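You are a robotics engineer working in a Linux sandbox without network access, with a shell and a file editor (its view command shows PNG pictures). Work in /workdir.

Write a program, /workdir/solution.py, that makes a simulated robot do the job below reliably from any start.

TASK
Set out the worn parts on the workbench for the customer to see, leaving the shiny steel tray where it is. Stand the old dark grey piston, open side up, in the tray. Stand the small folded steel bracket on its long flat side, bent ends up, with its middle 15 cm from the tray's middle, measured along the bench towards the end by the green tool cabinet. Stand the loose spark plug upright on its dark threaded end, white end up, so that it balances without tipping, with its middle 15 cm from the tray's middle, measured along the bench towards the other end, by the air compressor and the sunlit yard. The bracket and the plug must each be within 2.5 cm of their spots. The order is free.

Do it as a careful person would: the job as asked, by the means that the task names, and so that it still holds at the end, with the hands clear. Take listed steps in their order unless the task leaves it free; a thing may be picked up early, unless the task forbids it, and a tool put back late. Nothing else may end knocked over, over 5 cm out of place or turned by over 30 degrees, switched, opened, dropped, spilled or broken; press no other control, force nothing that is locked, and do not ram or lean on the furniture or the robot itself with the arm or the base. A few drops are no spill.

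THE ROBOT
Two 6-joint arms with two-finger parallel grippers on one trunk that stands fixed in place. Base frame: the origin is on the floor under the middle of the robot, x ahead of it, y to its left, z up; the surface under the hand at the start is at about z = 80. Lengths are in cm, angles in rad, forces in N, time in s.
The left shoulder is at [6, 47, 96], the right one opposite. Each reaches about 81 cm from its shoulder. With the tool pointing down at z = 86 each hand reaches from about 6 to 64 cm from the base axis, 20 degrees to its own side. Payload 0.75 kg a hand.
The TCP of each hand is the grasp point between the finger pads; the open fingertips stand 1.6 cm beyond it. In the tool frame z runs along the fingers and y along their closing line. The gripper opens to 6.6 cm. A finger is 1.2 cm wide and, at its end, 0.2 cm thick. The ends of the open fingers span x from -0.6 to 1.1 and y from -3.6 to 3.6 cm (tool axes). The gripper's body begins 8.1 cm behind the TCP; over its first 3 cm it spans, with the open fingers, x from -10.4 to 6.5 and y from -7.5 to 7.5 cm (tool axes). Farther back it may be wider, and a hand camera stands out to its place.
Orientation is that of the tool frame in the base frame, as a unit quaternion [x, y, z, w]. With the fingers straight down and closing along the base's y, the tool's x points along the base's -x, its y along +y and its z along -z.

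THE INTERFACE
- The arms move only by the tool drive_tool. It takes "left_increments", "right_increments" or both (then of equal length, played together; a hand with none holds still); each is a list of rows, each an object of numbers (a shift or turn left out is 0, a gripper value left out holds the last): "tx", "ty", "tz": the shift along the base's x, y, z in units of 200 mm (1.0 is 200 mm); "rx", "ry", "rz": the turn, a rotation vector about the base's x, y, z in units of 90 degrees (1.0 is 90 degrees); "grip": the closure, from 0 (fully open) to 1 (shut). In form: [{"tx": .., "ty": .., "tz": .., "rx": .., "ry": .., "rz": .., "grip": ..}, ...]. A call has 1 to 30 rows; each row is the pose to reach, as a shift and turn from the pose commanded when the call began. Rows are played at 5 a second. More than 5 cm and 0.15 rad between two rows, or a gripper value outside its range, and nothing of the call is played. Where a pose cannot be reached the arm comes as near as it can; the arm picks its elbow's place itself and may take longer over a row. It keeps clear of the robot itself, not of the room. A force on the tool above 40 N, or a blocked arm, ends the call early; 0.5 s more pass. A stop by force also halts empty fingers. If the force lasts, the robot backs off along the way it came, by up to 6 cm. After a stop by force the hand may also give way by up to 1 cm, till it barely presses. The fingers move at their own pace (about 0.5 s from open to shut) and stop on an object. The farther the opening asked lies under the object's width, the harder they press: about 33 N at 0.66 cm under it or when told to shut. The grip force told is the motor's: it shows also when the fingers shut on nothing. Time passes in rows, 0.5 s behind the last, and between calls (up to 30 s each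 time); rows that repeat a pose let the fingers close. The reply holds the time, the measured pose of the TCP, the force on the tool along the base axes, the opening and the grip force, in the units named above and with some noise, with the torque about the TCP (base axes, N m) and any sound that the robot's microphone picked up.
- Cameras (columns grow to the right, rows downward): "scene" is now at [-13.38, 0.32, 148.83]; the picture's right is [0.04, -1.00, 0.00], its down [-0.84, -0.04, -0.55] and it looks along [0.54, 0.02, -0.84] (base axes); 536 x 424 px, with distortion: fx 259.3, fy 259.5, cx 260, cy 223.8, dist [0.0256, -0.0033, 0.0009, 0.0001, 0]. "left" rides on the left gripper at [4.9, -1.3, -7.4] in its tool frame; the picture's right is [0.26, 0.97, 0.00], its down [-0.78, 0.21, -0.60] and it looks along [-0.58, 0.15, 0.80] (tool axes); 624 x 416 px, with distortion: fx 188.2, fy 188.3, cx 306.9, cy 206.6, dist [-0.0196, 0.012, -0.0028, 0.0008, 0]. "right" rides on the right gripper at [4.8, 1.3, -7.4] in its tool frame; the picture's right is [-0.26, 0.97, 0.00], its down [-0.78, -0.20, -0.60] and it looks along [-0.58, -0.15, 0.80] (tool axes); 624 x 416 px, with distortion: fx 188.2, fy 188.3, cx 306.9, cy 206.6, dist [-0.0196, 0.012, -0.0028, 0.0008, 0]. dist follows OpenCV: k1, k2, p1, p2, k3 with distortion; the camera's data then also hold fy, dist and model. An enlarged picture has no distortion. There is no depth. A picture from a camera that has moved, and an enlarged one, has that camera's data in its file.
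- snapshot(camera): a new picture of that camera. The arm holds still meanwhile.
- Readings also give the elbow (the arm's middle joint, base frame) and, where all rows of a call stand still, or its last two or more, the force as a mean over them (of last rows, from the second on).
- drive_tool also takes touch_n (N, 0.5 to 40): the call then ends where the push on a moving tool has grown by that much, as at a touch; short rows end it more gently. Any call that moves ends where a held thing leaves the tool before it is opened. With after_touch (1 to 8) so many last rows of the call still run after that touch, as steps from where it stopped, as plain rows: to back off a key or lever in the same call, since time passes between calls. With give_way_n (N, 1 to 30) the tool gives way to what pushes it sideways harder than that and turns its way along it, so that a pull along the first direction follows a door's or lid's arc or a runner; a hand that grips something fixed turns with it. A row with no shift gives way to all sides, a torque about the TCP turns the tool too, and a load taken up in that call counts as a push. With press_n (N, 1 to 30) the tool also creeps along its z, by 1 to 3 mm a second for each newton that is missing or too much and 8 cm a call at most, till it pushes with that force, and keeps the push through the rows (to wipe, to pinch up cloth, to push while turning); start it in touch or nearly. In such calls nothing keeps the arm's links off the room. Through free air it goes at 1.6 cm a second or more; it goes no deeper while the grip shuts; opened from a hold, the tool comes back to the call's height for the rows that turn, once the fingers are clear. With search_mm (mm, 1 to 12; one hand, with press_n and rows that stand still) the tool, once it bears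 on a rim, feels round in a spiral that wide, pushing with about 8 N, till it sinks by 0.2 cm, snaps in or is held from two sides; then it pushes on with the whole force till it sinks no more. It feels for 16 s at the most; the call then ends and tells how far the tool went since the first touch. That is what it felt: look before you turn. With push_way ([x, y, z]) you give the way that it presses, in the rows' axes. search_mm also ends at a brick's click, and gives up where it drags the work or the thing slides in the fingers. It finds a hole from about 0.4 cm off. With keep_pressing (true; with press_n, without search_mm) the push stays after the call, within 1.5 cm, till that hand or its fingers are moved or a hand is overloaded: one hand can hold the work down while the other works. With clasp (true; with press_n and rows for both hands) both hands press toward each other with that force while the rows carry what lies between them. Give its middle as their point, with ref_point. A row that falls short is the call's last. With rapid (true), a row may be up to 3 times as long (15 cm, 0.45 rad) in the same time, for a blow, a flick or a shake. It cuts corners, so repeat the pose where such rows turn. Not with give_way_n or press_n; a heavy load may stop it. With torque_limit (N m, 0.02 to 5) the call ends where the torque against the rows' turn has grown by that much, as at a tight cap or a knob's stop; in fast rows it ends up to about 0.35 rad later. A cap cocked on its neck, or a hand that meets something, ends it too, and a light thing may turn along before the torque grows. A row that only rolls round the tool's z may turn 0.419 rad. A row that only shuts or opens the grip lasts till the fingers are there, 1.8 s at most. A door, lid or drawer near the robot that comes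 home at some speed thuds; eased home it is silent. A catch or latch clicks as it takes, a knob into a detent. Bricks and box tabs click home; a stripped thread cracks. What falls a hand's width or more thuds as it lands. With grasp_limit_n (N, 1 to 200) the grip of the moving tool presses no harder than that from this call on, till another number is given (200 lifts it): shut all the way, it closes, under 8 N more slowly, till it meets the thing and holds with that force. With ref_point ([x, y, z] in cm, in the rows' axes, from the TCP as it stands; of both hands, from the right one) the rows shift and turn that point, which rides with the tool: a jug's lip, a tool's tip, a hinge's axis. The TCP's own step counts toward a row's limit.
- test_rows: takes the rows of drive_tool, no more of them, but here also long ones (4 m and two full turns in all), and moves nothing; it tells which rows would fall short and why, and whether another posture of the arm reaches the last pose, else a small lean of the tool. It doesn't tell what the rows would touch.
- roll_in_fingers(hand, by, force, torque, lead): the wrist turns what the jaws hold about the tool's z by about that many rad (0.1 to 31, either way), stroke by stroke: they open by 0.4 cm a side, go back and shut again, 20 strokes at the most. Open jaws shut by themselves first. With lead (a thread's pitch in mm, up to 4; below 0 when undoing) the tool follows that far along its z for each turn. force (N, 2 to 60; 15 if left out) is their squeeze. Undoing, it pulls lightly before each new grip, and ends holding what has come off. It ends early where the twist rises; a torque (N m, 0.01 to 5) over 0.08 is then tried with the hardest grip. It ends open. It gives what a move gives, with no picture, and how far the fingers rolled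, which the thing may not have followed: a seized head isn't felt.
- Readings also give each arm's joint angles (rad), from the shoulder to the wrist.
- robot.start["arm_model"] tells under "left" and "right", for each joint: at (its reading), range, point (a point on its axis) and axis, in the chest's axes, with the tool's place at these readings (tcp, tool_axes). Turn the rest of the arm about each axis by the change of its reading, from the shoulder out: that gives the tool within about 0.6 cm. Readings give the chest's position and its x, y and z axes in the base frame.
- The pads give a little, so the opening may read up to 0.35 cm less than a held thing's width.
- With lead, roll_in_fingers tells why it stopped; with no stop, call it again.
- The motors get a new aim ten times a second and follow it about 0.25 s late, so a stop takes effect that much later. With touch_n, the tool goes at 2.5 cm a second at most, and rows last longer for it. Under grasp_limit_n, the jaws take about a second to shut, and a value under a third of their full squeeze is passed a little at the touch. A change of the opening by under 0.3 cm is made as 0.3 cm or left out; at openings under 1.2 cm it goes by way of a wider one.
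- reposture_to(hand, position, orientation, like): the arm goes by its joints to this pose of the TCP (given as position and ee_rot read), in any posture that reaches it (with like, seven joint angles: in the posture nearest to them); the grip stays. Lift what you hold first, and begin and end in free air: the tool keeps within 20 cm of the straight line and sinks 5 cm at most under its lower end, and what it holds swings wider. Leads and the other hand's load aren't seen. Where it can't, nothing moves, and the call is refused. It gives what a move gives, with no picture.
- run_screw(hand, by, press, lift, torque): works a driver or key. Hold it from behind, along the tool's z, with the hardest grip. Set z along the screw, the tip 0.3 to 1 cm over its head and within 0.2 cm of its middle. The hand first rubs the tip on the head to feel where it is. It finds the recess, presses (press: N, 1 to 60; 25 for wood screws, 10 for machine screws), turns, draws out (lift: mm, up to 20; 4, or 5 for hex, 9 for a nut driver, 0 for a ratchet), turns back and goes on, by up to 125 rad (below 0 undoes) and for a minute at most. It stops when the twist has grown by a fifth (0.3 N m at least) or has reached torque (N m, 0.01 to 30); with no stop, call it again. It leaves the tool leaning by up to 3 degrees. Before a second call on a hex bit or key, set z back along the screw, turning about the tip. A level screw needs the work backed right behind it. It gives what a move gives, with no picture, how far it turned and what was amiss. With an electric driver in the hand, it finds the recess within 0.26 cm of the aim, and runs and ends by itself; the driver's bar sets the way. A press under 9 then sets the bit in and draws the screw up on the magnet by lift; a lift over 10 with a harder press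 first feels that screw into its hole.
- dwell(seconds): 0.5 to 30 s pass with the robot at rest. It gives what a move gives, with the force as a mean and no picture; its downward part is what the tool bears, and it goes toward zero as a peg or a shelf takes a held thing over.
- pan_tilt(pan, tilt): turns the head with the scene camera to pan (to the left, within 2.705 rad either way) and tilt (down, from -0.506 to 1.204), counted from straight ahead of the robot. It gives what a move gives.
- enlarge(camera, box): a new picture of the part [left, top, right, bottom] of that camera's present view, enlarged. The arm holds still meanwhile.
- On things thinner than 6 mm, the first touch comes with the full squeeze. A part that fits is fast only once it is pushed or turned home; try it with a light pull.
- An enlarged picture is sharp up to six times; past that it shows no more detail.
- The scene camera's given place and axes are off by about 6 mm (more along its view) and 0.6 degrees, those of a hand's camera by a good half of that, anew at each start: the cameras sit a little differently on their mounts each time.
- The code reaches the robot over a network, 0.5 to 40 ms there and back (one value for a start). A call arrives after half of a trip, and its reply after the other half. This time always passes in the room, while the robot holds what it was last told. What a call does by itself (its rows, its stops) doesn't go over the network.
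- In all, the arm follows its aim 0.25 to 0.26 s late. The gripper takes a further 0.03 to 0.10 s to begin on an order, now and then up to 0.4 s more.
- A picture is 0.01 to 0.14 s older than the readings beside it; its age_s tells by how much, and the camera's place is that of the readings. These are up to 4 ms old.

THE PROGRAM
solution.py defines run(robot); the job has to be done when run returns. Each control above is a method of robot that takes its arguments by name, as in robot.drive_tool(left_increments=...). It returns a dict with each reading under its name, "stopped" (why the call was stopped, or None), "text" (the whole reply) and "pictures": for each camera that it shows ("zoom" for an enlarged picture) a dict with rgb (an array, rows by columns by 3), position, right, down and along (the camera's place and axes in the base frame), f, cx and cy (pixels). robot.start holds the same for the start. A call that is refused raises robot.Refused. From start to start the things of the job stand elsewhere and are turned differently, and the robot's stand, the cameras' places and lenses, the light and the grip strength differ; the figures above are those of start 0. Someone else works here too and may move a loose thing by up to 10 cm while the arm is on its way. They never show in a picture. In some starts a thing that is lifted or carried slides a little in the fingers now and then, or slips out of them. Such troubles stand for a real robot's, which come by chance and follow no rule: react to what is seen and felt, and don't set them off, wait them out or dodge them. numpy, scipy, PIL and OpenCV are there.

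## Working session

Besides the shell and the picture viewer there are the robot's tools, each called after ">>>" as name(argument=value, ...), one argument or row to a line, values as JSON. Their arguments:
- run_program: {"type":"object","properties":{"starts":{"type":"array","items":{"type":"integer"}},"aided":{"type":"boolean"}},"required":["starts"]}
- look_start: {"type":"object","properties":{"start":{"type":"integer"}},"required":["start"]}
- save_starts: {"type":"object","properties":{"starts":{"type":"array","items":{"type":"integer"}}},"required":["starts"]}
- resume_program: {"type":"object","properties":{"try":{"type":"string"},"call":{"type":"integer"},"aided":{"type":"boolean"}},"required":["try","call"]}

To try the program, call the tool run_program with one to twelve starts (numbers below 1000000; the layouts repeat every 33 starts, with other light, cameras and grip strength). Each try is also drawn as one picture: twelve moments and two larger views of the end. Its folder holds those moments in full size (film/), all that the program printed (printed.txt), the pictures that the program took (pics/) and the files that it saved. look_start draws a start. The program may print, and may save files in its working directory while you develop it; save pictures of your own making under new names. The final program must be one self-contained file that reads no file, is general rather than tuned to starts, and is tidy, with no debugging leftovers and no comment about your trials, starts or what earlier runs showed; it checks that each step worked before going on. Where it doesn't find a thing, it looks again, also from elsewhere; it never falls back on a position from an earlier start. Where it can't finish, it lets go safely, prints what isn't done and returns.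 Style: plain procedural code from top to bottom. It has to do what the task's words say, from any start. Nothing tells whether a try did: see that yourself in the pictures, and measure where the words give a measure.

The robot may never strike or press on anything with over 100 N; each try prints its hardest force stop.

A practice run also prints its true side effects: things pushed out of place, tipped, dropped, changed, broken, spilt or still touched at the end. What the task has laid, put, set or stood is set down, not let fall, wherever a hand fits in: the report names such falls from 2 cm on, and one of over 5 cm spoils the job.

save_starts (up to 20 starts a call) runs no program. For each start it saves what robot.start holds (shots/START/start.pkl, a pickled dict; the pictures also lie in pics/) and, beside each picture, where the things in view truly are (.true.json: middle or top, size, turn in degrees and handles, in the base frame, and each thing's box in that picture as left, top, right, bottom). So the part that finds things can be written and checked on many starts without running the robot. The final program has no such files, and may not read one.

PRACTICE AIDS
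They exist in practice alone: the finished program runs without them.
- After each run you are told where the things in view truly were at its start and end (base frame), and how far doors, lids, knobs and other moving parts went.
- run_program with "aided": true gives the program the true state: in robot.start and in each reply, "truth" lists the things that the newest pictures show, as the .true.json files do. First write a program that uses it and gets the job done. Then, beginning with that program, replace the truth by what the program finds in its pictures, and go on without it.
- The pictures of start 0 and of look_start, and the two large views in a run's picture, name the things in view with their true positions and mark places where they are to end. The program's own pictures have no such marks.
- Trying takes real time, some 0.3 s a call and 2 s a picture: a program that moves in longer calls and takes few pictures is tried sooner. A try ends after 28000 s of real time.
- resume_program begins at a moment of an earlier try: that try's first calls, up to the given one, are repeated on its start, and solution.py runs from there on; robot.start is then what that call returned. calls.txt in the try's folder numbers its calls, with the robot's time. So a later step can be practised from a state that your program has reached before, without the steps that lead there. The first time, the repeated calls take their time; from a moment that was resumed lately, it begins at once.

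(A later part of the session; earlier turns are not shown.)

View /tmp/v.png

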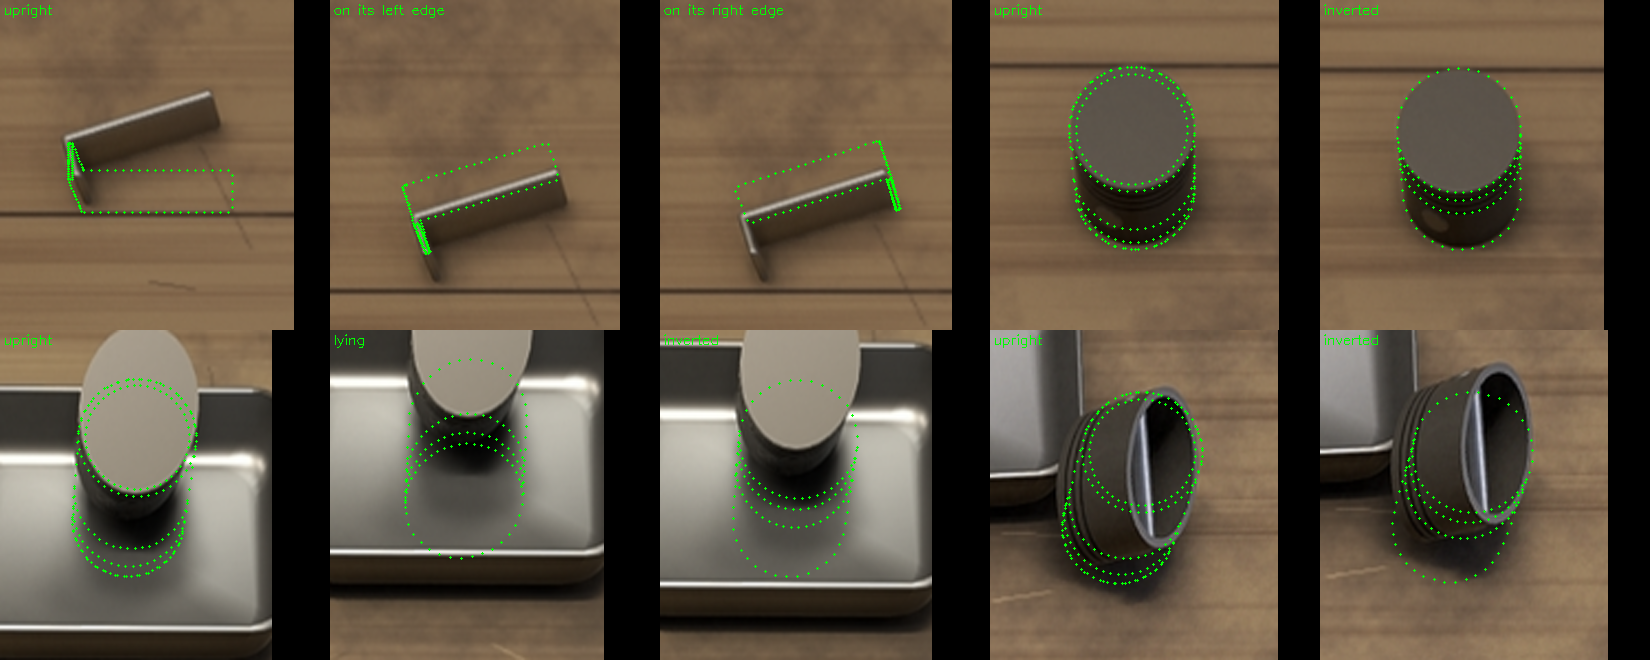

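```bash
cd /workdir && ls && wc -l src/* src_v2/* && diff -r src src_v2
```

```text
__pycache__
build.py
dev.py
ed.py
kin.py
lg.sh
margins.py
mk_all.py
mk_maps.py
mont.py
off.py
pics
reg.py
runs
shots
show.py
solution.py
src
src_v1
src_v2
start0
summ.py
sv.py
t_br.py
t_br2.py
t_br3.py
t_dims.py
t_find.py
t_m2.py
t_m3.py
t_m4.py
t_meas.py
t_meas_data.py
t_pist.py
t_plan.py
t_plan2.py
t_plan3.py
t_reg.py
t_reg2.py
t_search.py
   155 src/a_head.py
   226 src/b_see.py
    56 src/c_reg.py
   148 src/d_plan.py
   153 src/e_move.py
   297 src/f_job.py
   150 src_v2/a_head.py
   226 src_v2/b_see.py
    56 src_v2/c_reg.py
   148 src_v2/d_plan.py
   153 src_v2/e_move.py
   297 src_v2/f_job.py
  2065 total
diff -r src/a_head.py src_v2/a_head.py
104,106c104,106
< # "clear" over the floor (the usual height first); they drag it by pressing over its "middle". "rests" are the ways
< # it can lie, the likeliest first: its pose over a point of the bench, the step in which to try yaws (360 where it
< # is round), and the likeness from which a sighting is sure.
---
> # "clear" over the floor (the usual height first). "rests" are the ways it can lie, the likeliest first: its pose
> # over a point of the bench, the step in which to try yaws (360 where it is round), and the likeness from which a
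> # sighting of it is sure.
117,120c117,118
<         hold=(0, 0, 2.1), width=5.2, clear=(0.5, 2.0), middle=(0, 0, 1.8),
<         rests={"upright": Rest(np.eye(4), 360, 0.65),
<                "lying": Rest(frame([-1.8, 0, 2.6], turn("y", 90)), 12, 0.65),
<                "inverted": Rest(frame([0, 0, 3.6], turn("y", 180)), 360, 0.65)}),
---
>         hold=(0, 0, 2.1), width=5.2, clear=(0.5, 2.0),
>         rests={"upright": Rest(np.eye(4), 360, 0.65), "lying": Rest(frame([-1.8, 0, 2.6], turn("y", 90)), 12, 0.65)}),
125,128c123,124
<         hold=(3.15, 0, 0.7), width=1.6, clear=(0.25, 0.9), middle=(0.5, 0, 0.15),
<         rests={"upright": Rest(np.eye(4), 6, 0.63),
<                "on its left edge": Rest(frame([0, 0, 0.8], turn("x", -90)), 9, 0.63),
<                "on its right edge": Rest(frame([0, 0, 0.8], turn("x", 90)), 9, 0.63)}),
---
>         hold=(3.15, 0, 0.7), width=1.6, clear=(0.25, 0.9),
>         rests={"upright": Rest(np.eye(4), 6, 0.63)}),
132,134c128,129
<         hold=(0, 0, 4.6), width=1.1, clear=(0.1,), middle=(0, 0, 2.5),
<         rests={"lying": Rest(frame([-3.3, 0, 0.8], turn("y", 90)), 6, 0.6),
<                "upright": Rest(np.eye(4), 360, 0.47)}),
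---
>         hold=(0, 0, 4.6), width=1.1, clear=(0.1,),
>         rests={"lying": Rest(frame([-3.3, 0, 0.8], turn("y", 90)), 6, 0.65), "upright": Rest(np.eye(4), 360, 0.47)}),
```

```bash
cd /workdir && cat src_v2/a_head.py src_v2/b_see.py src_v2/c_reg.py
```

```text
"""Set out a piston, a bracket and a spark plug on the workbench.

The head camera maps the bench and finds the parts by their outlines. The arms' readings are too coarse for
such small parts, so each hand finds its true pose by matching the bench's grain and stains in its own
camera against that map. All lengths are in cm, in the frame of the map; poses are 4 x 4 matrices.
"""
from collections import namedtuple
from functools import lru_cache
from itertools import product

import cv2
import numpy as np
from numpy.linalg import inv, norm
from scipy.ndimage import map_coordinates
from scipy.optimize import least_squares, minimize
from scipy.spatial.transform import Rotation
import pickle, time  #D
np.set_printoptions(precision=2, suppress=True, linewidth=250)  #D
T0, KEPT = time.process_time(), []  #D
DEV = dict()  #D
def note(*a): open("log.txt", "a").write((f"{time.process_time() - T0:5.0f} " + " ".join(str(np.round(x, 2)) if isinstance(x, (float, np.ndarray)) else str(x) for x in a) + "\n").replace("np.float64", "").replace("array", "").replace("upright", "up"))  #D
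def keep(tag, view, name=None, pose=None):  #D
    v = cut_out(view, pose, 7 if name != "tray" else 11); k = 420 / max(v["rgb"].shape[:2]); im = cv2.resize(v["rgb"][..., ::-1].astype(np.uint8), None, fx=k, fy=k, interpolation=cv2.INTER_CUBIC)  #D
    p, _, s = outline(v, name, pose); KEPT.append(tag)  #D
    for q in p[s > 0]: cv2.circle(im, tuple(np.clip((q + 0.5) * k - 0.5, -99, 999).round().astype(int).tolist()), 1, (0, 255, 0), -1)  #D
    cv2.imwrite(f"k{len(KEPT):02d}_{tag}.png", im)  #D
def deg(g): return np.r_[g[:3], np.degrees(g[3:])]  #D

PARTS = ("piston", "bracket", "plug")       # the plug last, as it is the easiest to knock over
BENCH = 80.0
TRAY_FLOOR = BENCH + 0.4
SPACING = 15.0                              # from the tray's middle to the bracket's and the plug's
UP = np.array([0.0, 0.0, 1.0])
CELL = 0.1                                  # size of a pixel of the map
MAP_CORNER = np.array([14.0, -54.0])
MAP_SIZE = (720, 1040)
OPEN = 6.6                                  # the fingers' widest opening
BEARING = 16.0                              # an upward force (N) beyond what the joints' friction accounts for
SHOULDER = {"left": np.array([6.0, 47.0, 96.0]), "right": np.array([6.0, -47.0, 96.0])}


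class Setback(Exception):
    """A step did not work out as planned."""


# ---------------------------------------------------------------- geometry

def turn(axis, degrees):
    return Rotation.from_euler(axis, degrees, degrees=True).as_matrix()


def matrix(rotvec):
    return Rotation.from_rotvec(rotvec).as_matrix()


def frame(position, rot=np.eye(3)):
    pose = np.eye(4)
    pose[:3, :3], pose[:3, 3] = rot, position
    return pose


def placed(pose, points):
    return np.asarray(points, float) @ pose[:3, :3].T + pose[:3, 3]


def nudged(pose, shift, spin=(0, 0, 0)):
    """The pose shifted, and turned about its own origin, along the base's axes."""
    return frame(pose[:3, 3] + shift, matrix(spin) @ pose[:3, :3])


def raised(pose, height):
    return frame(pose[:3, 3] + height * UP, pose[:3, :3])


def backed(pose, height):
    """The pose drawn back along its own z till it is so much higher."""
    return frame(pose[:3, 3] + height * pose[:3, 2] / pose[2, 2], pose[:3, :3])


def gap(start, end):
    """The shift and the rotation vector that lead from one pose to another."""
    return np.r_[end[:3, 3] - start[:3, 3], Rotation.from_matrix(end[:3, :3] @ start[:3, :3].T).as_rotvec()]


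def ring(radius, z, half_x=0.0, half_y=0.0):
    """A level circle, or a rectangle with round corners."""
    angle = (np.arange(24) + 0.5) * np.pi / 12
    c, s = np.cos(angle), np.sin(angle)
    return np.c_[radius * c + half_x * np.sign(c), radius * s + half_y * np.sign(s), np.full(24, z)]


def rod(radius, low, high):
    return np.vstack([ring(radius, low), ring(radius, high)])


def block(xs, ys, zs):
    return np.array([[x, y, z] for x in xs for y in ys for z in zs], float)


# ---------------------------------------------------------------- the things
# Each has its origin in the middle of the side that it is to stand on, z up. "solids" are convex pieces, "rims"
# further edges that show from above, "girths" edges and grooves around its side, "tones" points that look lighter
# (+1) or darker (-1) than wood. The fingers take it at "hold", where it is "width" wide, with their tips at least
# "clear" over the floor (the usual height first). "rests" are the ways it can lie, the likeliest first: its pose
# over a point of the bench, the step in which to try yaws (360 where it is round), and the likeness from which a
# sighting of it is sure.

Rest = namedtuple("Rest", "pose step sure")
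THINGS = {
    "tray": dict(
        solids=[np.vstack([ring(1.95, 2.5, 3.55, 6.0), ring(1.6, 0.0, 3.55, 6.0)])],
        rims=[ring(1.85, 2.5, 3.55, 6.0)], tones=[],
        rests={"upright": Rest(np.eye(4), 6, 0.7)}),
    "piston": dict(
        solids=[rod(2.6, 0, 3.6)], rims=[ring(2.6, 3.6), ring(2.3, 3.6)],
        girths=[ring(2.6, z) for z in (0, 0.48, 1.28)], tones=[(x, y, 1.8, -1) for x, y, _ in ring(2.0, 0)[::3]],
        hold=(0, 0, 2.1), width=5.2, clear=(0.5, 2.0),
        rests={"upright": Rest(np.eye(4), 360, 0.65), "lying": Rest(frame([-1.8, 0, 2.6], turn("y", 90)), 12, 0.65)}),
    "bracket": dict(
        solids=[block((-3.35, 3.35), (-0.8, 0.8), (0, 0.3)), block((3.17, 3.35), (-0.8, 0.8), (0, 1.8))],
        rims=[block((3.15, 3.35), (-0.8, 0.8), [1.8])],
        tones=[(x, y, 0.3, 1) for x in (-2.6, 0, 2.2) for y in (-0.3, 0.3)],
        hold=(3.15, 0, 0.7), width=1.6, clear=(0.25, 0.9),
        rests={"upright": Rest(np.eye(4), 6, 0.63)}),
    "plug": dict(
        solids=[rod(0.5, 0, 1.92), rod(0.85, 1.92, 3.0), rod(0.53, 3.0, 5.8), rod(0.2, 5.8, 6.6)],
        rims=[ring(0.5, 5.8)], tones=[(0, 0, 0.2, -1), (0, 0, 0.6, -1), (0, 0, 4.4, 1), (0, 0, 5.3, 1)],
        hold=(0, 0, 4.6), width=1.1, clear=(0.1,),
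        rests={"lying": Rest(frame([-3.3, 0, 0.8], turn("y", 90)), 6, 0.65), "upright": Rest(np.eye(4), 360, 0.47)}),
}


def resting(name, rest, place, floor=BENCH):
    """A thing at rest over place = (x, y, yaw)."""
    pose = frame([place[0], place[1], floor], turn("z", place[2])) @ THINGS[name]["rests"][rest].pose
    return dict(name=name, rest=rest, place=np.array(place, float), floor=floor, pose=pose)


def rest_of(thing):
    return THINGS[thing["name"]]["rests"][thing["rest"]]


def is_round(thing):
    return rest_of(thing).step == 360


def body(name, pose):
    return placed(pose, np.vstack(THINGS[name]["solids"]))


# ---------------------------------------------------------------- pictures

def as_view(picture):
    axes = Rotation.from_matrix(np.c_[picture["right"], picture["down"], picture["along"]]).as_matrix()
    return dict(rgb=picture["rgb"].astype(np.float32), pose=frame(picture["position"], axes),
                f=np.array([picture["f"], picture.get("fy", picture["f"])]),
                centre=np.array([picture["cx"], picture["cy"]]), dist=picture.get("dist", np.zeros(5)))


def project(view, points):
    local = (np.asarray(points, float) - view["pose"][:3, 3]) @ view["pose"][:3, :3]
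    x, y = (np.clip(local[..., i] / np.maximum(local[..., 2], 1e-3), -4, 4) for i in (0, 1))
    k1, k2, p1, p2, k3 = view["dist"]
    r = np.minimum(x * x + y * y, 4.5)
    bent = [x * k + 2 * p1 * x * y + p2 * (r + 2 * x * x), y * k + p1 * (r + 2 * y * y) + 2 * p2 * x * y]
    return view["centre"] + view["f"] * np.stack(bent, -1)


def blur(image, sigma):
    return cv2.GaussianBlur(image, (0, 0), sigma)


def shrink(mask, width):
    return cv2.erode(mask.astype(np.uint8), np.ones((width, width))) > 0


def map_points():
    cells = np.moveaxis(np.indices(MAP_SIZE), 0, -1)
    return np.dstack([MAP_CORNER + CELL * cells, np.full(MAP_SIZE, BENCH)])


def look_up(layer, points):
    """What a layer of the map holds under these points."""
    cells = np.clip((points[..., :2] - MAP_CORNER) / CELL, 0, np.subtract(MAP_SIZE, 1)).astype(int)
    return layer[cells[..., 0], cells[..., 1]]


def flatten(view, points):
    """The picture laid out over these points of the bench, and where it shows them in enough detail."""
    pixel, rays = project(view, points).astype(np.float32), points - view["pose"][:3, 3]
    distance = norm(rays, axis=2)
    seen = np.all((pixel > 1) & (pixel < np.array(view["rgb"].shape[1::-1]) - 2), axis=-1)
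    seen &= (distance ** 2 < -0.45 * view["f"][0] * rays[..., 2]) & (rays @ view["pose"][:3, 2] > 0.3 * distance)
    return cv2.remap(view["rgb"], pixel, None, cv2.INTER_LINEAR), seen


def wood_mask(rgb, seen):
    """Where a flattened picture shows bare wood, and the wood's level of blue."""
    colour = np.log(blur(rgb, 1.0) + 6)
    warmth, light = colour[..., 0] - colour[..., 2], colour.mean(2)
    glow = rgb[..., 0] - rgb[..., 2]
    sample = seen & (glow >= np.percentile(glow[seen], 70))
    light -= np.median(light[sample])
    wood = seen & (warmth > 0.45 * np.median(warmth[sample])) & (light > -0.9) & (light < 0.35)
    return wood, np.median(colour[..., 2][wood | sample])


def texture(rgb, mask):
    """The wood's fine pattern, free of shading, with the long grain toned down."""
    weight = mask.astype(np.float32)

    def mean(image, sigma):
        return blur(image * weight, sigma) / (blur(weight, sigma) + 1e-3)

    light = np.log(rgb.mean(2) + 6)
    fine = mean(light, 1.2) - mean(light, 7)
    fine -= 0.6 * cv2.GaussianBlur(fine * weight, (0, 1), 15) / (cv2.GaussianBlur(weight, (0, 1), 15) + 1e-3)
    return np.clip(fine / np.sqrt(mean(fine * fine, 10) + 2e-5), -2.5, 2.5) * weight


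def join_map(tiles):
    """One chart of the bench from views taken at one place, as if the camera had looked straight down."""
    points, total, weights = map_points(), 0, 0
    for tile in tiles:
        rgb, seen = flatten(tile, points)
        weight = cv2.distanceTransform(np.pad(seen, 1).astype(np.uint8), cv2.DIST_L2, 3)[1:-1, 1:-1, None]
        total, weights = total + rgb * weight, weights + weight
    rgb, seen = total / np.maximum(weights, 1e-6), weights[..., 0] > 0
    wood, level = wood_mask(rgb, seen)
    rgb[~seen] = np.median(rgb[wood], axis=0)
    _, labels, stats, _ = cv2.connectedComponentsWithStats(wood.astype(np.uint8))
    planks = np.isin(labels, 1 + np.flatnonzero(stats[1:, 4] > 0.1 * stats[1:, 4].max())).astype(np.uint8)
    top = cv2.fillConvexPoly(np.zeros(MAP_SIZE, np.uint8), cv2.convexHull(cv2.findNonZero(planks)), 1) > 0
    eye = tiles[0]["pose"][:3, 3]
    return dict(rgb=rgb, pose=frame(eye, [[0, 1, 0], [1, 0, 0], [0, 0, -1]]), f=np.full(2, (eye[2] - BENCH) / CELL),
                centre=(eye[:2] - MAP_CORNER)[::-1] / CELL, dist=np.zeros(5),
                wood=wood, top=top, level=level, texture=texture(rgb, shrink(wood, 5)))


# ---------------------------------------------------------------- finding things by their outlines

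def edge_field(view, sigma):
    """Per pixel the edge's direction (as a doubled angle), long where the edge is clear, and how much paler
    than wood it is."""
    colour = blur(np.log(view["rgb"] + 12), 0.8)
    colour = np.dstack([colour, 3 * blur(colour[..., 0] - colour[..., 2], 0.8)])
    gx, gy = (cv2.Sobel(colour, cv2.CV_32F, i, 1 - i, scale=1 / 8) for i in (1, 0))
    power = (gx * gx + gy * gy).sum(2) + 0.08 ** 2
    tone = np.tanh(2.5 * (np.log(view["rgb"][..., 2] + 6) - view["level"]))
    layers = (gx * gx - gy * gy).sum(2) / power, 2 * (gx * gy).sum(2) / power, tone
    return [blur(layer * view.get("mask", 1), sigma) for layer in layers]


def outline(view, name, pose, count=48):
    """Pixels along a thing's outline and further edges, their doubled normals, and their shares of the length."""
    thing = THINGS[name]
    solids, girths = thing["solids"], thing.get("girths", [])
    eye_height = placed(inv(pose), view["pose"][:3, 3])[2]
    shapes = solids + girths + [rim for rim in thing["rims"] if rim[0, 2] < eye_height]
    hulls = [cv2.convexHull(project(view, placed(pose, s)).astype(np.float32))[:, 0].astype(float) for s in shapes]
    sides = [np.roll(hull, -1, 0) - hull + 1e-9 for hull in hulls]
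    lengths = [norm(side, axis=1) for side in sides]
    normals = [side[:, ::-1] * [1, -1] / length[:, None] for side, length in zip(sides, lengths)]
    pixels, doubled, shares = [], [], []
    for i, (hull, side, length, normal) in enumerate(zip(hulls, sides, lengths, normals)):
        ends = np.cumsum(length)
        way = (np.arange(count) + 0.5) * ends[-1] / count
        k = np.searchsorted(ends, way)
        pixel = hull[k] + side[k] * (1 - (ends[k] - way) / length[k])[:, None]
        share = np.full(count, ends[-1])
        if i < len(solids):
            for j in set(range(len(solids))) - {i}:
                outside = (pixel @ normals[j].T - (hulls[j] * normals[j]).sum(1)).max(1)
                share *= np.clip(outside + 0.7, 0, 1)
        elif i < len(solids + girths):
            foot, head = project(view, placed(pose, [[0, 0, 0], UP]))
            share *= np.clip(normal[k] @ (foot - head) * np.sign(eye_height - shapes[i][0, 2]), 0, 1)
        pixels.append(pixel)
        doubled.append(np.c_[normal[k, 0] ** 2 - normal[k, 1] ** 2, 2 * normal[k, 0] * normal[k, 1]])
        shares.append(share)
    shares = np.concatenate(shares)
    return np.vstack(pixels), np.vstack(doubled), shares / (shares.sum() + 1e-9)


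def likeness(view, field, name, pose, shifts=np.zeros((1, 2)), order=1):
    """How well the picture shows the thing in this pose (up to 1), for each shift in pixels."""
    def read(image, pixels):
        return map_coordinates(image, (pixels + shifts[:, None]).T[::-1], order=order).T

    pixels, doubled, shares = outline(view, name, pose)
    pixels, doubled, shares = (a[shares > 0] for a in (pixels, doubled, shares))
    score = (read(field[0], pixels) * doubled[:, 0] + read(field[1], pixels) * doubled[:, 1]) @ shares
    tones = np.array(THINGS[name]["tones"])
    if len(tones):
        paleness = read(field[2], project(view, placed(pose, tones[:, :3])))
        score = 0.75 * score + 0.25 * paleness @ tones[:, 3] / len(tones)
    return score


def fit(views, name, poses_of, starts, steps, sigmas):
    """The numbers for poses_of under which the views show the thing best, and the likeness in each view."""
    for sigma in sigmas:
        fields = [edge_field(view, sigma) for view in views]

        def scores(x):
            return [likeness(view, field, name, pose)[0] for view, field, pose in zip(views, fields, poses_of(x))]

        def climb(x):
            simplex = np.vstack([x, x + np.diag(steps) * sigma / 2.5])
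            return minimize(lambda x: -sum(scores(x)), x, method="Nelder-Mead",
                            options=dict(initial_simplex=simplex, xatol=0.02, fatol=1e-3, maxfev=80 * len(x)))

        starts = [min(map(climb, np.array(starts, float)), key=lambda result: result.fun).x]
    return starts[0], scores(starts[0])


def cut_out(view, pose, size):
    """The part of a view around a pose."""
    corners = project(view, pose[:3, 3] + block(*[(-size, size)] * 2, (0, size / 2)))
    limit = np.array(view["rgb"].shape[1::-1])
    low = np.clip(corners.min(0), 0, limit - 8).astype(int)
    high = np.clip(corners.max(0), low + 8, limit).astype(int)
    return dict(view, rgb=view["rgb"][low[1]:high[1], low[0]:high[0]], centre=view["centre"] - low)


def refine(view, thing, sigmas=(2.5, 1.0)):
    """A resting thing brought into line with the view, with its likeness as "score"."""
    def at(place):
        yaw = thing["place"][2] if is_round(thing) else place[2]
        return resting(thing["name"], thing["rest"], (*place[:2], yaw), thing["floor"])

    place, (score,) = fit([cut_out(view, thing["pose"], 11)], thing["name"], lambda place: [at(place)["pose"]],
                          [thing["place"]], [0.3, 0.3, 4], sigmas)
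    return dict(at(place), score=score)


def credit(thing, doubts):
    """A sighting's score, less if its rest is an unlikely one or if a closer look has disproved the like."""
    doubted = sum(doubt["name"] == thing["name"] and doubt["rest"] == thing["rest"]
                  and norm(doubt["place"][:2] - thing["place"][:2]) < 2 for doubt in doubts)
    return thing["score"] - 0.06 * doubted - 0.04 * (thing["rest"] != next(iter(THINGS[thing["name"]]["rests"])))


def in_tray(things, spot, margin):
    """Whether a spot lies at least so far inside the tray's walls."""
    return "tray" in things and all(abs(placed(inv(things["tray"]["pose"]), [*spot, 0])[:2]) + margin < (5, 7.5))


def search(chart, name, bench):
    """The best sighting of a thing anywhere within reach on a chart made by join_map, or None."""
    def trial(rest, spot, yaw):
        return resting(name, rest, (*spot, yaw), TRAY_FLOOR if in_tray(bench["things"], spot, 0) else BENCH)

    def merit(thing):
        spot = thing["place"][:2]
        on_wall = in_tray(bench["things"], spot, -1) != in_tray(bench["things"], spot, 0.4)
        return credit(thing, bench["doubts"]) - (on_wall or not look_up(top, spot))

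    field, top, found = edge_field(chart, 2.0), shrink(chart["top"], 9), []
    near_odd = ~shrink(~shrink(top & ~chart["wood"], 3), 65)
    points = [point for point in map_points()[30::60, 30::60][near_odd[30::60, 30::60]]
              if min(norm(point - shoulder) for shoulder in SHOULDER.values()) < 79]
    shifts = np.mgrid[-30:31:3, -30:31:3].reshape(2, -1).T
    for rest, way in THINGS[name]["rests"].items():
        yaws, guesses = np.arange(0, 180 if name == "tray" else 360, way.step), []
        for point in points:
            scores = np.array([likeness(chart, field, name, trial(rest, point[:2], yaw)["pose"], shifts, 0)
                               for yaw in yaws])
            best = scores.max(1).argmax()
            for i in {best, (best + len(yaws) // 2) % len(yaws)}:
                spot = point[:2] + CELL * shifts[scores[i].argmax(), ::-1]
                guesses.append(dict(trial(rest, spot, yaws[i]), score=scores[i].max()))
        found += [refine(chart, guess) for guess in sorted(guesses, key=merit)[-6:]]
    note("search", name, [(f["rest"][0], f["place"].round(1).tolist(), round(f["score"], 2)) for f in sorted(found, key=merit)[::-1]])  #D
    return max((thing for thing in found if merit(thing) > rest_of(thing).sure - 0.07), key=merit, default=None)


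# ---------------------------------------------------------------- a hand camera's true pose, from the wood

def patch_matches(view, bench, reach, half=20):
    """Pairs of bench points: where the view puts a patch of wood and where the map has it. Also how many
    patches were tried, and the wood's brightness."""
    eye = view["pose"][:3, 3]
    window = tuple(slice(max(c - 380, 0), max(c + 380, 1)) for c in ((eye[:2] - MAP_CORNER) / CELL).astype(int))
    points, mapped = map_points()[window], np.pad(bench["texture"][window], reach)
    rgb, seen = flatten(view, points)
    if seen.sum() < 2000:
        return [], 0, 0
    wood, level = wood_mask(rgb, seen)
    wood = shrink(wood, 7)
    pattern = texture(rgb, wood)
    filled = cv2.blur((wood & bench["wood"][window]).astype(np.float32), (2 * half + 1,) * 2)
    middles = half + 14 * np.argwhere(filled[half:-half:14, half:-half:14] > 0.6)
    pairs = []
    for i, j in middles:
        patch = pattern[i - half:i + half + 1, j - half:j + half + 1]
        around = mapped[i - half:i + half + 1 + 2 * reach, j - half:j + half + 1 + 2 * reach]
        score = cv2.matchTemplate(around, patch, cv2.TM_CCORR) / (np.sum(patch * patch) + 1e-6)
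        a, b = np.unravel_index(score.argmax(), score.shape)
        if 0 < a < 2 * reach and 0 < b < 2 * reach and score[a, b] > 0.3:
            peaks = score[a - 1:a + 2, b], score[a, b - 1:b + 2]
            fine = [0.5 * (s[0] - s[2]) / (s[0] - 2 * s[1] + s[2] - 1e-9) for s in peaks]
            pairs.append([points[i, j], points[i, j] + CELL * np.r_[np.add([a, b], fine) - reach, 0]])
    return np.array(pairs), len(middles), level


def register(view, bench):
    """The view with its camera's pose corrected so that its wood lies on the map's, or None."""
    chance, stiffness = np.random.default_rng(0), 0.1 / np.array([1, 1, 1, 0.06, 0.06, 0.06])
    for reach in (45, 25, 10, 5):
        pairs, tried, level = patch_matches(view, bench, reach)
        if len(pairs) < 8:
            return None

        def miss(x):
            eye, rays = view["pose"][:3, 3] + x[:3], (pairs[:, 0] - view["pose"][:3, 3]) @ matrix(x[3:]).T
            return (eye + rays * (BENCH - eye[2]) / np.minimum(rays[:, 2:], -1e-3) - pairs[:, 1])[:, :2]

        def agreeing(x):
            return np.sum(norm(miss(x), axis=1) < 0.12 + reach / 150)

        off = miss(np.zeros(6))
        slope = np.stack([(miss(step) - off) / 1e-4 for step in np.eye(6) * 1e-4], 2)
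        trials = [-np.linalg.pinv(np.vstack([*slope[few], np.diag(stiffness)]))[:, :6] @ off[few].ravel()
                  for few in chance.integers(len(off), size=(8 * reach, 3))]
        x = least_squares(lambda x: np.r_[miss(x).ravel(), stiffness * x], max(trials, key=agreeing),
                          loss="cauchy", f_scale=0.15, x_scale=1 / stiffness).x
        agreed = agreeing(x)
        view = dict(view, pose=nudged(view["pose"], x[:3], x[3:]), level=level)
    view["agreed"] = (int(agreed), tried)  #D
    return view if agreed >= max(25, 0.45 * tried) else None
```

```bash
cd /workdir && cat src_v2/d_plan.py src_v2/e_move.py
```

```text
# ---------------------------------------------------------------- what the arms can do, and what is in their way

def tool(yaw, lean):
    """A hand's orientation: fingers down, then leaned so that they point towards yaw."""
    return turn("z", yaw) @ turn("y", 180 - lean)


def arm_to(hand, wrist):
    """The forearm's orientation and the shoulder's angle with the wrist at this point."""
    x, y, z = wrist - SHOULDER[hand]
    reach = np.sqrt(x * x + y * y + z * z)
    line, heading = np.arccos(z / reach), np.arctan2(y, x)
    pitch = line + np.arccos(min((reach ** 2 - 36) / (60 * reach), 1))
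    shoulder = line - np.arccos(min((reach ** 2 + 36) / (61.2 * reach), 1)) - 0.197
    c, s, cp, sp = np.cos(heading), np.sin(heading), np.cos(pitch), np.sin(pitch)
    return np.array([[c * cp, -s, c * sp], [s * cp, c, s * sp], [-sp, 0, cp]]), shoulder


def posture(hand, pose):
    """The wrist's place and its three joints' angles for a pose of the hand."""
    wrist = pose[:3, 3] - 20 * pose[:3, 2]
    m = arm_to(hand, wrist)[0].T @ pose[:3, :3]
    return wrist, np.array([np.arctan2(m[1, 2], m[0, 2]), np.arccos(np.clip(m[2, 2], -1, 1)), np.arctan2(m[2, 1], -m[2, 0])])


def strain(hand, pose):
    """Per limit of the arm, how near this pose takes it: 0 is at ease, 1 as near as it should ever go."""
    wrist, (roll, bend, twist) = posture(hand, pose)
    reach = norm(wrist - SHOULDER[hand])
    return np.maximum(0, [(reach - 50) / 8.7, (26 - reach) / 10, (arm_to(hand, wrist)[1] - 0.9) / 0.25,
                          (0.9 - bend) / 0.5, (bend - 1.6) / 0.4, (abs(roll) - 1.4) / 1.3, (abs(twist) - 1.6) / 1.2])


@lru_cache
def hand_points(opening):
    """Points on the hand, in the tool frame, each with the room that it should be given."""
    sections = [(1.6, -0.3, 1.0, 0.25), (0.8, -0.5, 1.05, 0.5), (0, -0.7, 1.1, 0.8), (-1.5, -1.0, 1.2, 1.3),
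                (-3, -1.5, 1.4, 1.8), (-4.5, -2.0, 1.6, 2.3), (-6.5, -2.5, 1.8, 2.8)]
    parts = [block((back, front), np.outer((-1, 1), (opening / 2, opening / 2 + thick)).ravel(), [z])
             for z, back, front, thick in sections]
    parts += [block((-2.5, 0, 2.5), np.linspace(-7.5, 7.5, 9), (-8.1, -11)),
              block((4.5, 6.5), (-2.5, 0, 2.5), (-8.1, -10, -12)),
              block((-5, -7.5, -10.2), (-2.1, 0, 2.1), [-9.6]), block([-11.1], (-2.1, 0, 2.1), [-11.7]),
              rod(4, -15, -22)[::2]]
    points = np.vstack(parts)
    return points, np.minimum(0.15 * (1.6 - points[:, 2]), 1.2)


def relief(things, without):
    """The height of the things but one, cell by cell of the map, with some room around them."""
    def paint(outline_points, height):
        hull = cv2.convexHull(((outline_points[:, :2] - MAP_CORNER) / CELL)[:, ::-1].astype(np.int32))
        return cv2.fillConvexPoly(np.full(MAP_SIZE, BENCH, np.float32), hull, float(height))

    heights = np.full(MAP_SIZE, BENCH, np.float32)
    for name, thing in things.items():
        for solid in THINGS[name]["solids"] if name != without else []:
            corners = placed(thing["pose"], solid)
            layer = paint(corners, corners[:, 2].max())
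            if name == "tray":
                layer[paint(placed(thing["pose"], ring(1.1, 0, 3.5, 6.0)), TRAY_FLOOR) > BENCH] = TRAY_FLOOR
            heights = np.maximum(heights, layer)
    return cv2.dilate(heights, cv2.getStructuringElement(cv2.MORPH_ELLIPSE, (13, 13)))


def headroom(heights, points):
    return points[:, 2] - look_up(heights, points)


def effort(hand, poses, opening, heights):
    """How awkward it is for a hand to pass through these poses; infinite where it cannot."""
    strains = np.max([strain(hand, pose) for pose in poses], axis=0)
    if strains.max() > 1:
        return np.inf
    points, room = hand_points(opening)
    spare = np.min([headroom(heights, placed(pose, points)) for pose in poses], axis=0) - room
    return np.inf if spare.min() < 0 else np.sum(strains ** 2) + np.exp(-spare[room > 1].min()) + 1 + poses[0][2, 2]


def opening_for(name):
    return min(THINGS[name]["width"] + 2.0, OPEN)


def ways_to_take(thing, heights, tried=(), awkward=False):
    """The ways in which a hand can take a resting thing; those like one tried before count as dearer. "approach"
    is the hand's pose in the thing's frame before the fingers close, "grip" after. The awkward ways add shallow
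    grips, and for the plug fingers that come askew and turn it into line."""
    name, kind, ways = thing["name"], THINGS[thing["name"]], []
    hold = frame(placed(thing["pose"], kind["hold"]))
    yaws = range(0, 360, 15) if is_round(thing) else thing["place"][2] + np.array([0, 180])
    leans = range(-50, 51, 10 if is_round(thing) or awkward else 5)
    skews = (0, -18, 18, -35, 35) if awkward and (name, thing["rest"]) == ("plug", "lying") else (0,)
    if DEV.get("skew") and tried != () and (name, thing["rest"]) == ("plug", "lying"): skews = (-DEV["skew"], DEV["skew"])  #D
    for yaw, lean, skew, clear in product(yaws, leans, skews, kind["clear"] if awkward else kind["clear"][:1]):
        if DEV.get("shallow"): clear = kind["clear"][-1]  #D
        rot = tool(yaw + skew, lean)
        pose = frame(hold[:3, 3] - 0.35 * rot[:, 0] + 0.7 * (clear - kind["clear"][0]) * UP, rot)
        tips = placed(pose, block((-0.3, 1.0), [0], [1.6]))[:, 2].min()
        pose = backed(pose, max(thing["floor"] + clear - tips, 0))
        in_line = nudged(hold, 0, np.radians(skew) * UP) @ inv(hold) @ thing["pose"]
        for hand in SHOULDER:
            cost = effort(hand, [pose, raised(pose, 6), backed(pose, 2), backed(pose, 5)], opening_for(name), heights)
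            if cost < np.inf:
                repeats = sum((way["name"], way["hand"]) == (name, hand) and norm(gap(way["pose"], pose)[3:]) < 0.3
                              for way in tried)
                ways.append(dict(name=name, hand=hand, pose=pose, approach=inv(thing["pose"]) @ pose,
                                 grip=inv(in_line) @ pose, cost=cost + abs(skew) / 15 + clear + 0.3 * repeats))
    return ways


def best_plan(ways, goals, heights):
    """The easiest of these ways to hold a thing with one of these goals for it, or None."""
    goals = [goal for goal in goals if headroom(heights, body(goal["name"], goal["pose"])).min() > -0.2]
    plans = []
    for way in ways:
        hand, angles = way["hand"], posture(way["hand"], way["pose"])[1]
        for goal in goals:
            pose = goal["pose"] @ way["grip"]
            cost = effort(hand, [pose, raised(pose, 6)], OPEN, heights)
            if cost < np.inf:
                cost += 0.15 * norm(posture(hand, pose)[1] - angles) + goal["cost"](pose)
                plans.append(dict(way, goal=goal, cost=way["cost"] + cost))
    return min(plans, key=lambda plan: plan["cost"], default=None)


def route(hand, start, end, points, heights, clearance):
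    """Poses from over start to over end that keep these points of the tool frame so far over everything."""
    (wrist, angles), (end_wrist, end_angles) = posture(hand, start), posture(hand, end)
    way = end[:3, 3] - start[:3, 3]
    count = 2 + int(max(norm(end_wrist - wrist) / 2, norm(way) / 2, np.abs(end_angles - angles).max() / 0.1))
    apart = np.maximum(np.abs(np.subtract.outer(range(count), range(count))) - 1, 0)
    heights = cv2.dilate(heights, cv2.getStructuringElement(cv2.MORPH_ELLIPSE, (27, 27)))
    routes = []
    for bulge in (0, 4, -4, 8, -8):
        poses = []
        for t in np.linspace(0, 1, count):
            point = wrist + t * (end_wrist - wrist) + bulge * np.sin(np.pi * t) * np.cross(UP, way) / (norm(way) + 1)
            rot = arm_to(hand, point)[0] @ Rotation.from_euler("ZYZ", angles + t * (end_angles - angles)).as_matrix()
            poses.append(frame(point + 20 * rot[:, 2], rot))
        lifts = np.array([max(clearance - headroom(heights, placed(pose, points)).min(), 0) for pose in poses])
        poses = [raised(pose, lift) for pose, lift in zip(poses, (lifts - apart).max(1))]
        lowest = np.mean([placed(pose, points)[:, 2].min() for pose in poses])
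        past_front = min(start[0, 3], end[0, 3]) - min(pose[0, 3] for pose in poses)
        worst = max(1, *(strain(hand, pose).max() for pose in poses))
        routes.append((lowest + 0.05 * abs(bulge) + 0.3 * past_front + 20 * worst, poses))
    return min(routes, key=lambda entry: entry[0])[1]


# ---------------------------------------------------------------- moving a hand

def read_pose(reply, hand):
    return frame(reply[hand + "_position"], Rotation.from_quat(reply[hand + "_ee_rot"]).as_matrix())


def new_arm(robot, hand):
    """What is known of an arm. "shift" and "twist" lead from its reading to its true pose, "eye" on to its
    camera; "load" names what it holds in "grip"."""
    read = read_pose(robot.start, hand)
    eye = inv(read) @ as_view(robot.start["pictures"][hand])["pose"]
    return dict(robot=robot, hand=hand, read=read, shift=np.zeros(3), twist=np.eye(3), given_eye=eye, eye=eye,
                calibrated=False, level=None, opening=robot.start[hand + "_grip_width"], push=0,
                load=None, grip=None, dropped=set())


def where(arm):
    return frame(arm["read"][:3, 3] + arm["shift"], arm["read"][:3, :3] @ arm["twist"])


def drive(arm, gaps, **columns):
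    """Move the hand through these gaps from where it is now."""
    hand, steps = arm["hand"], [np.zeros(6)]
    for end in np.array(gaps, float):
        count = 1 + int(max(norm((end - steps[-1])[:3]) / 2.5, norm((end - steps[-1])[3:]) / 0.12))
        steps += list(np.linspace(steps[-1], end, count + 1)[1:])
    keys, units = ("tx", "ty", "tz", "rx", "ry", "rz"), np.repeat([20, np.pi / 2], 3)
    rows = [dict(zip(keys, (step / units).tolist()), **columns) for step in steps[1:31]]
    reply = arm["robot"].drive_tool(**{hand + "_increments": rows})
    arm["read"], arm["opening"] = read_pose(reply, hand), reply[hand + "_grip_width"]
    arm["push"] = reply[hand + "_contact_force"][2]
    note("   drive", hand[0], len(rows), deg(steps[-1]), "->", where(arm)[:3, 3], "w", arm["opening"], "F", reply[hand + "_contact_force"], "REACH" if "out of reach" in reply["text"] else "", reply["stopped"] or "", [l for l in reply["text"].split("\n") if "sound" in l or "hear" in l])  #D
    if arm["load"] and arm["opening"] < THINGS[arm["load"]]["width"] - 0.75:
        name, arm["load"] = arm["load"], None
        arm["dropped"].add(name)
        raise Setback(f"the {name} slipped out of the fingers")
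    if reply["stopped"]:
        raise Setback(f"the {hand} arm was stopped: {reply['stopped'][:60]}")


def set_fingers(arm, opening):
    drive(arm, np.zeros((5, 6)), grip=1 - opening / OPEN)


def settle(arm, target, tolerance, slack=0.5):
    """Work the hand up to a pose: its soft joints stop short, so what is left is asked for again."""
    for _ in range(16):
        off = gap(where(arm), target)
        if norm(off[3:]) < 0.1 * tolerance:
            if norm(off[:3]) < tolerance:
                break
            off[3:] = 0
        if arm["push"] > BEARING and off[2] < 0:
            break
        drive(arm, [off / max(1, -off[2] / 1.5)])
    note("  settle", _, deg(gap(where(arm), target)))  #D
    if norm(gap(where(arm), target)[:3]) > tolerance + slack:
        raise Setback(f"the {arm['hand']} hand did not get where it should")


def ease(arm):
    """Take the arm's push off whatever it bears on, without lifting it."""
    for _ in range(10):
        if arm["push"] > 5:
            drive(arm, [[0, 0, 0.4, 0, 0, 0]])


def lower(arm, height, beyond):
    """Let the load down in small steps till it rests, which is expected with the hand at this height. The hand
    goes no farther than so much beyond."""
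    pressed = 0
    while (before := where(arm)[2, 3]) > height - beyond and arm["push"] < BEARING:
        step = np.clip(before - height, 0.2, 0.5)
        drive(arm, [[0, 0, -step, 0, 0, 0]])
        sunk = before - where(arm)[2, 3]
        pressed = 0 if sunk > 0.5 * step else pressed + step - sunk
        if pressed > (0.25 if before < height + 0.3 else 3):
            break
    ease(arm)
    note("  lowered", where(arm)[2, 3] - height)  #D


def locate(arm, bench):
    """Take a picture with the hand and return that view. Where it shows enough wood, learn the hand's true pose."""
    view = as_view(arm["robot"].snapshot(camera=arm["hand"])["pictures"][arm["hand"]])
    arm["read"] = view["pose"] @ inv(arm["given_eye"])
    for guess in (where(arm), arm["read"], nudged(where(arm), 0, (0.05, 0, 0)), nudged(where(arm), 0, (0, 0.05, 0))):
        found = register(dict(view, pose=guess @ arm["eye"]), bench)
        if found:
            true = found["pose"] @ inv(arm["eye"])
            note("  locate", found["agreed"], "change", deg(gap(where(arm), true)))  #D
            arm["shift"], arm["twist"] = true[:3, 3] - arm["read"][:3, 3], arm["read"][:3, :3].T @ true[:3, :3]
            arm["level"] = found["level"]
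            return dict(found, located=True)
    note("  locate FAILED")  #D
    return dict(view, pose=where(arm) @ arm["eye"], level=arm["level"] or bench["level"], located=False)


def travel(arm, bench, end, clearance):
    """Take the hand to a pose over end, keeping it and its load so far over everything on the way."""
    points, stride = hand_points(arm["opening"])[0], 6
    if arm["load"]:
        points, stride = np.vstack([points, body(arm["load"], inv(arm["grip"]))]), 3
    poses = route(arm["hand"], where(arm), end, points, relief(bench["things"], arm["load"]), clearance)
    note(" travel", arm["hand"], len(poses), poses[0][:3, 3], poses[-1][:3, 3], "min x", min(p[0, 3] for p in poses))  #D
    settle(arm, poses[0], 0.8, slack=clearance / 2)
    drop_at = np.random.default_rng(int(1000 * arm["read"][0, 3])).choice(range(1, len(poses), stride))  #D
    for i in range(1, len(poses), stride):
        if arm["load"] in DEV.get("drop", []) and i == drop_at: DEV["drop"].remove(arm["load"]); note("DROP"); n = arm["load"]; arm["load"] = None; drive(arm, [gap(where(arm), pose) for pose in poses[i:i + stride]], grip=1 - (THINGS[n]["width"] + 0.4) / OPEN); arm["load"] = n; set_fingers(arm, 0)  #D
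        drive(arm, [gap(where(arm), pose) for pose in poses[i:i + stride]])
        if arm["load"] and i % (2 * stride) > stride:
            locate(arm, bench)
        note("   off", deg(gap(where(arm), poses[i:i + stride][-1])))  #D
    settle(arm, poses[-1], 0.8, slack=clearance / 2)


def park(arm, bench):
    """Take the hand out of the head camera's view of the bench."""
    side = np.sign(SHOULDER[arm["hand"]][1])
    pose = frame([22, side * 42, 108], tool(-20 * side, 0))
    if norm(gap(where(arm), pose)[:3]) > 3:
        travel(arm, bench, pose, 6)


def bare_spots(bench, radius, near):
    """Points of the bench with bare wood all around, the nearest first."""
    bare = cv2.morphologyEx(bench["wood"].astype(np.uint8), cv2.MORPH_CLOSE, np.ones((9, 9)))
    room = CELL * cv2.distanceTransform(bare, cv2.DIST_L2, 3)
    return sorted(map_points()[::30, ::30][room[::30, ::30] > radius], key=lambda spot: norm(spot[:2] - near))


def calibrate(arm, bench):
    """Find where the hand's camera truly sits, from the corners of the open fingertips against bare wood."""
    hand, tips = arm["hand"], block([0.89], (-OPEN / 2, OPEN / 2), [1.5])
    for spot in bare_spots(bench, 7, [36, 0.6 * SHOULDER[hand][1]])[:12:4]:
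        travel(arm, bench, frame(spot + [-2, 0, 8], tool(0, 0)), 5)
        view = as_view(arm["robot"].enlarge(camera=hand, box=[190, 100, 430, 260])["pictures"]["zoom"])
        light = np.log(blur(view["rgb"], 1.0).mean(2) + 6)
        dark = (light < np.mean(np.percentile(light, (5, 60)))).astype(np.uint8)
        dark = cv2.dilate(cv2.morphologyEx(dark, cv2.MORPH_OPEN, np.ones((9, 9))), np.ones((11, 11))) & dark
        pixels, corners = np.argwhere(dark)[:, ::-1], []
        for expected in project(dict(view, pose=arm["given_eye"]), tips):
            near = np.vstack([pixels[norm(pixels - expected, axis=1) < 60], expected + [0, 99]])
            corners.append(near[(near @ [0.7 * np.sign(view["centre"][0] - expected[0]), -1]).argmax()])
        solved = least_squares(
            lambda x: (project(dict(view, pose=nudged(arm["given_eye"], x)), tips) - corners).ravel(), np.zeros(3))
        note(" calibrate", hand, solved.x, solved.fun)  #D
        if np.abs(solved.fun).max() < 4 and np.abs(solved.x).max() < 1.2:
            arm["eye"], arm["calibrated"] = nudged(arm["given_eye"], solved.x), True
            return
    raise Setback(f"the {hand} hand's camera did not make out its fingertips")
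```

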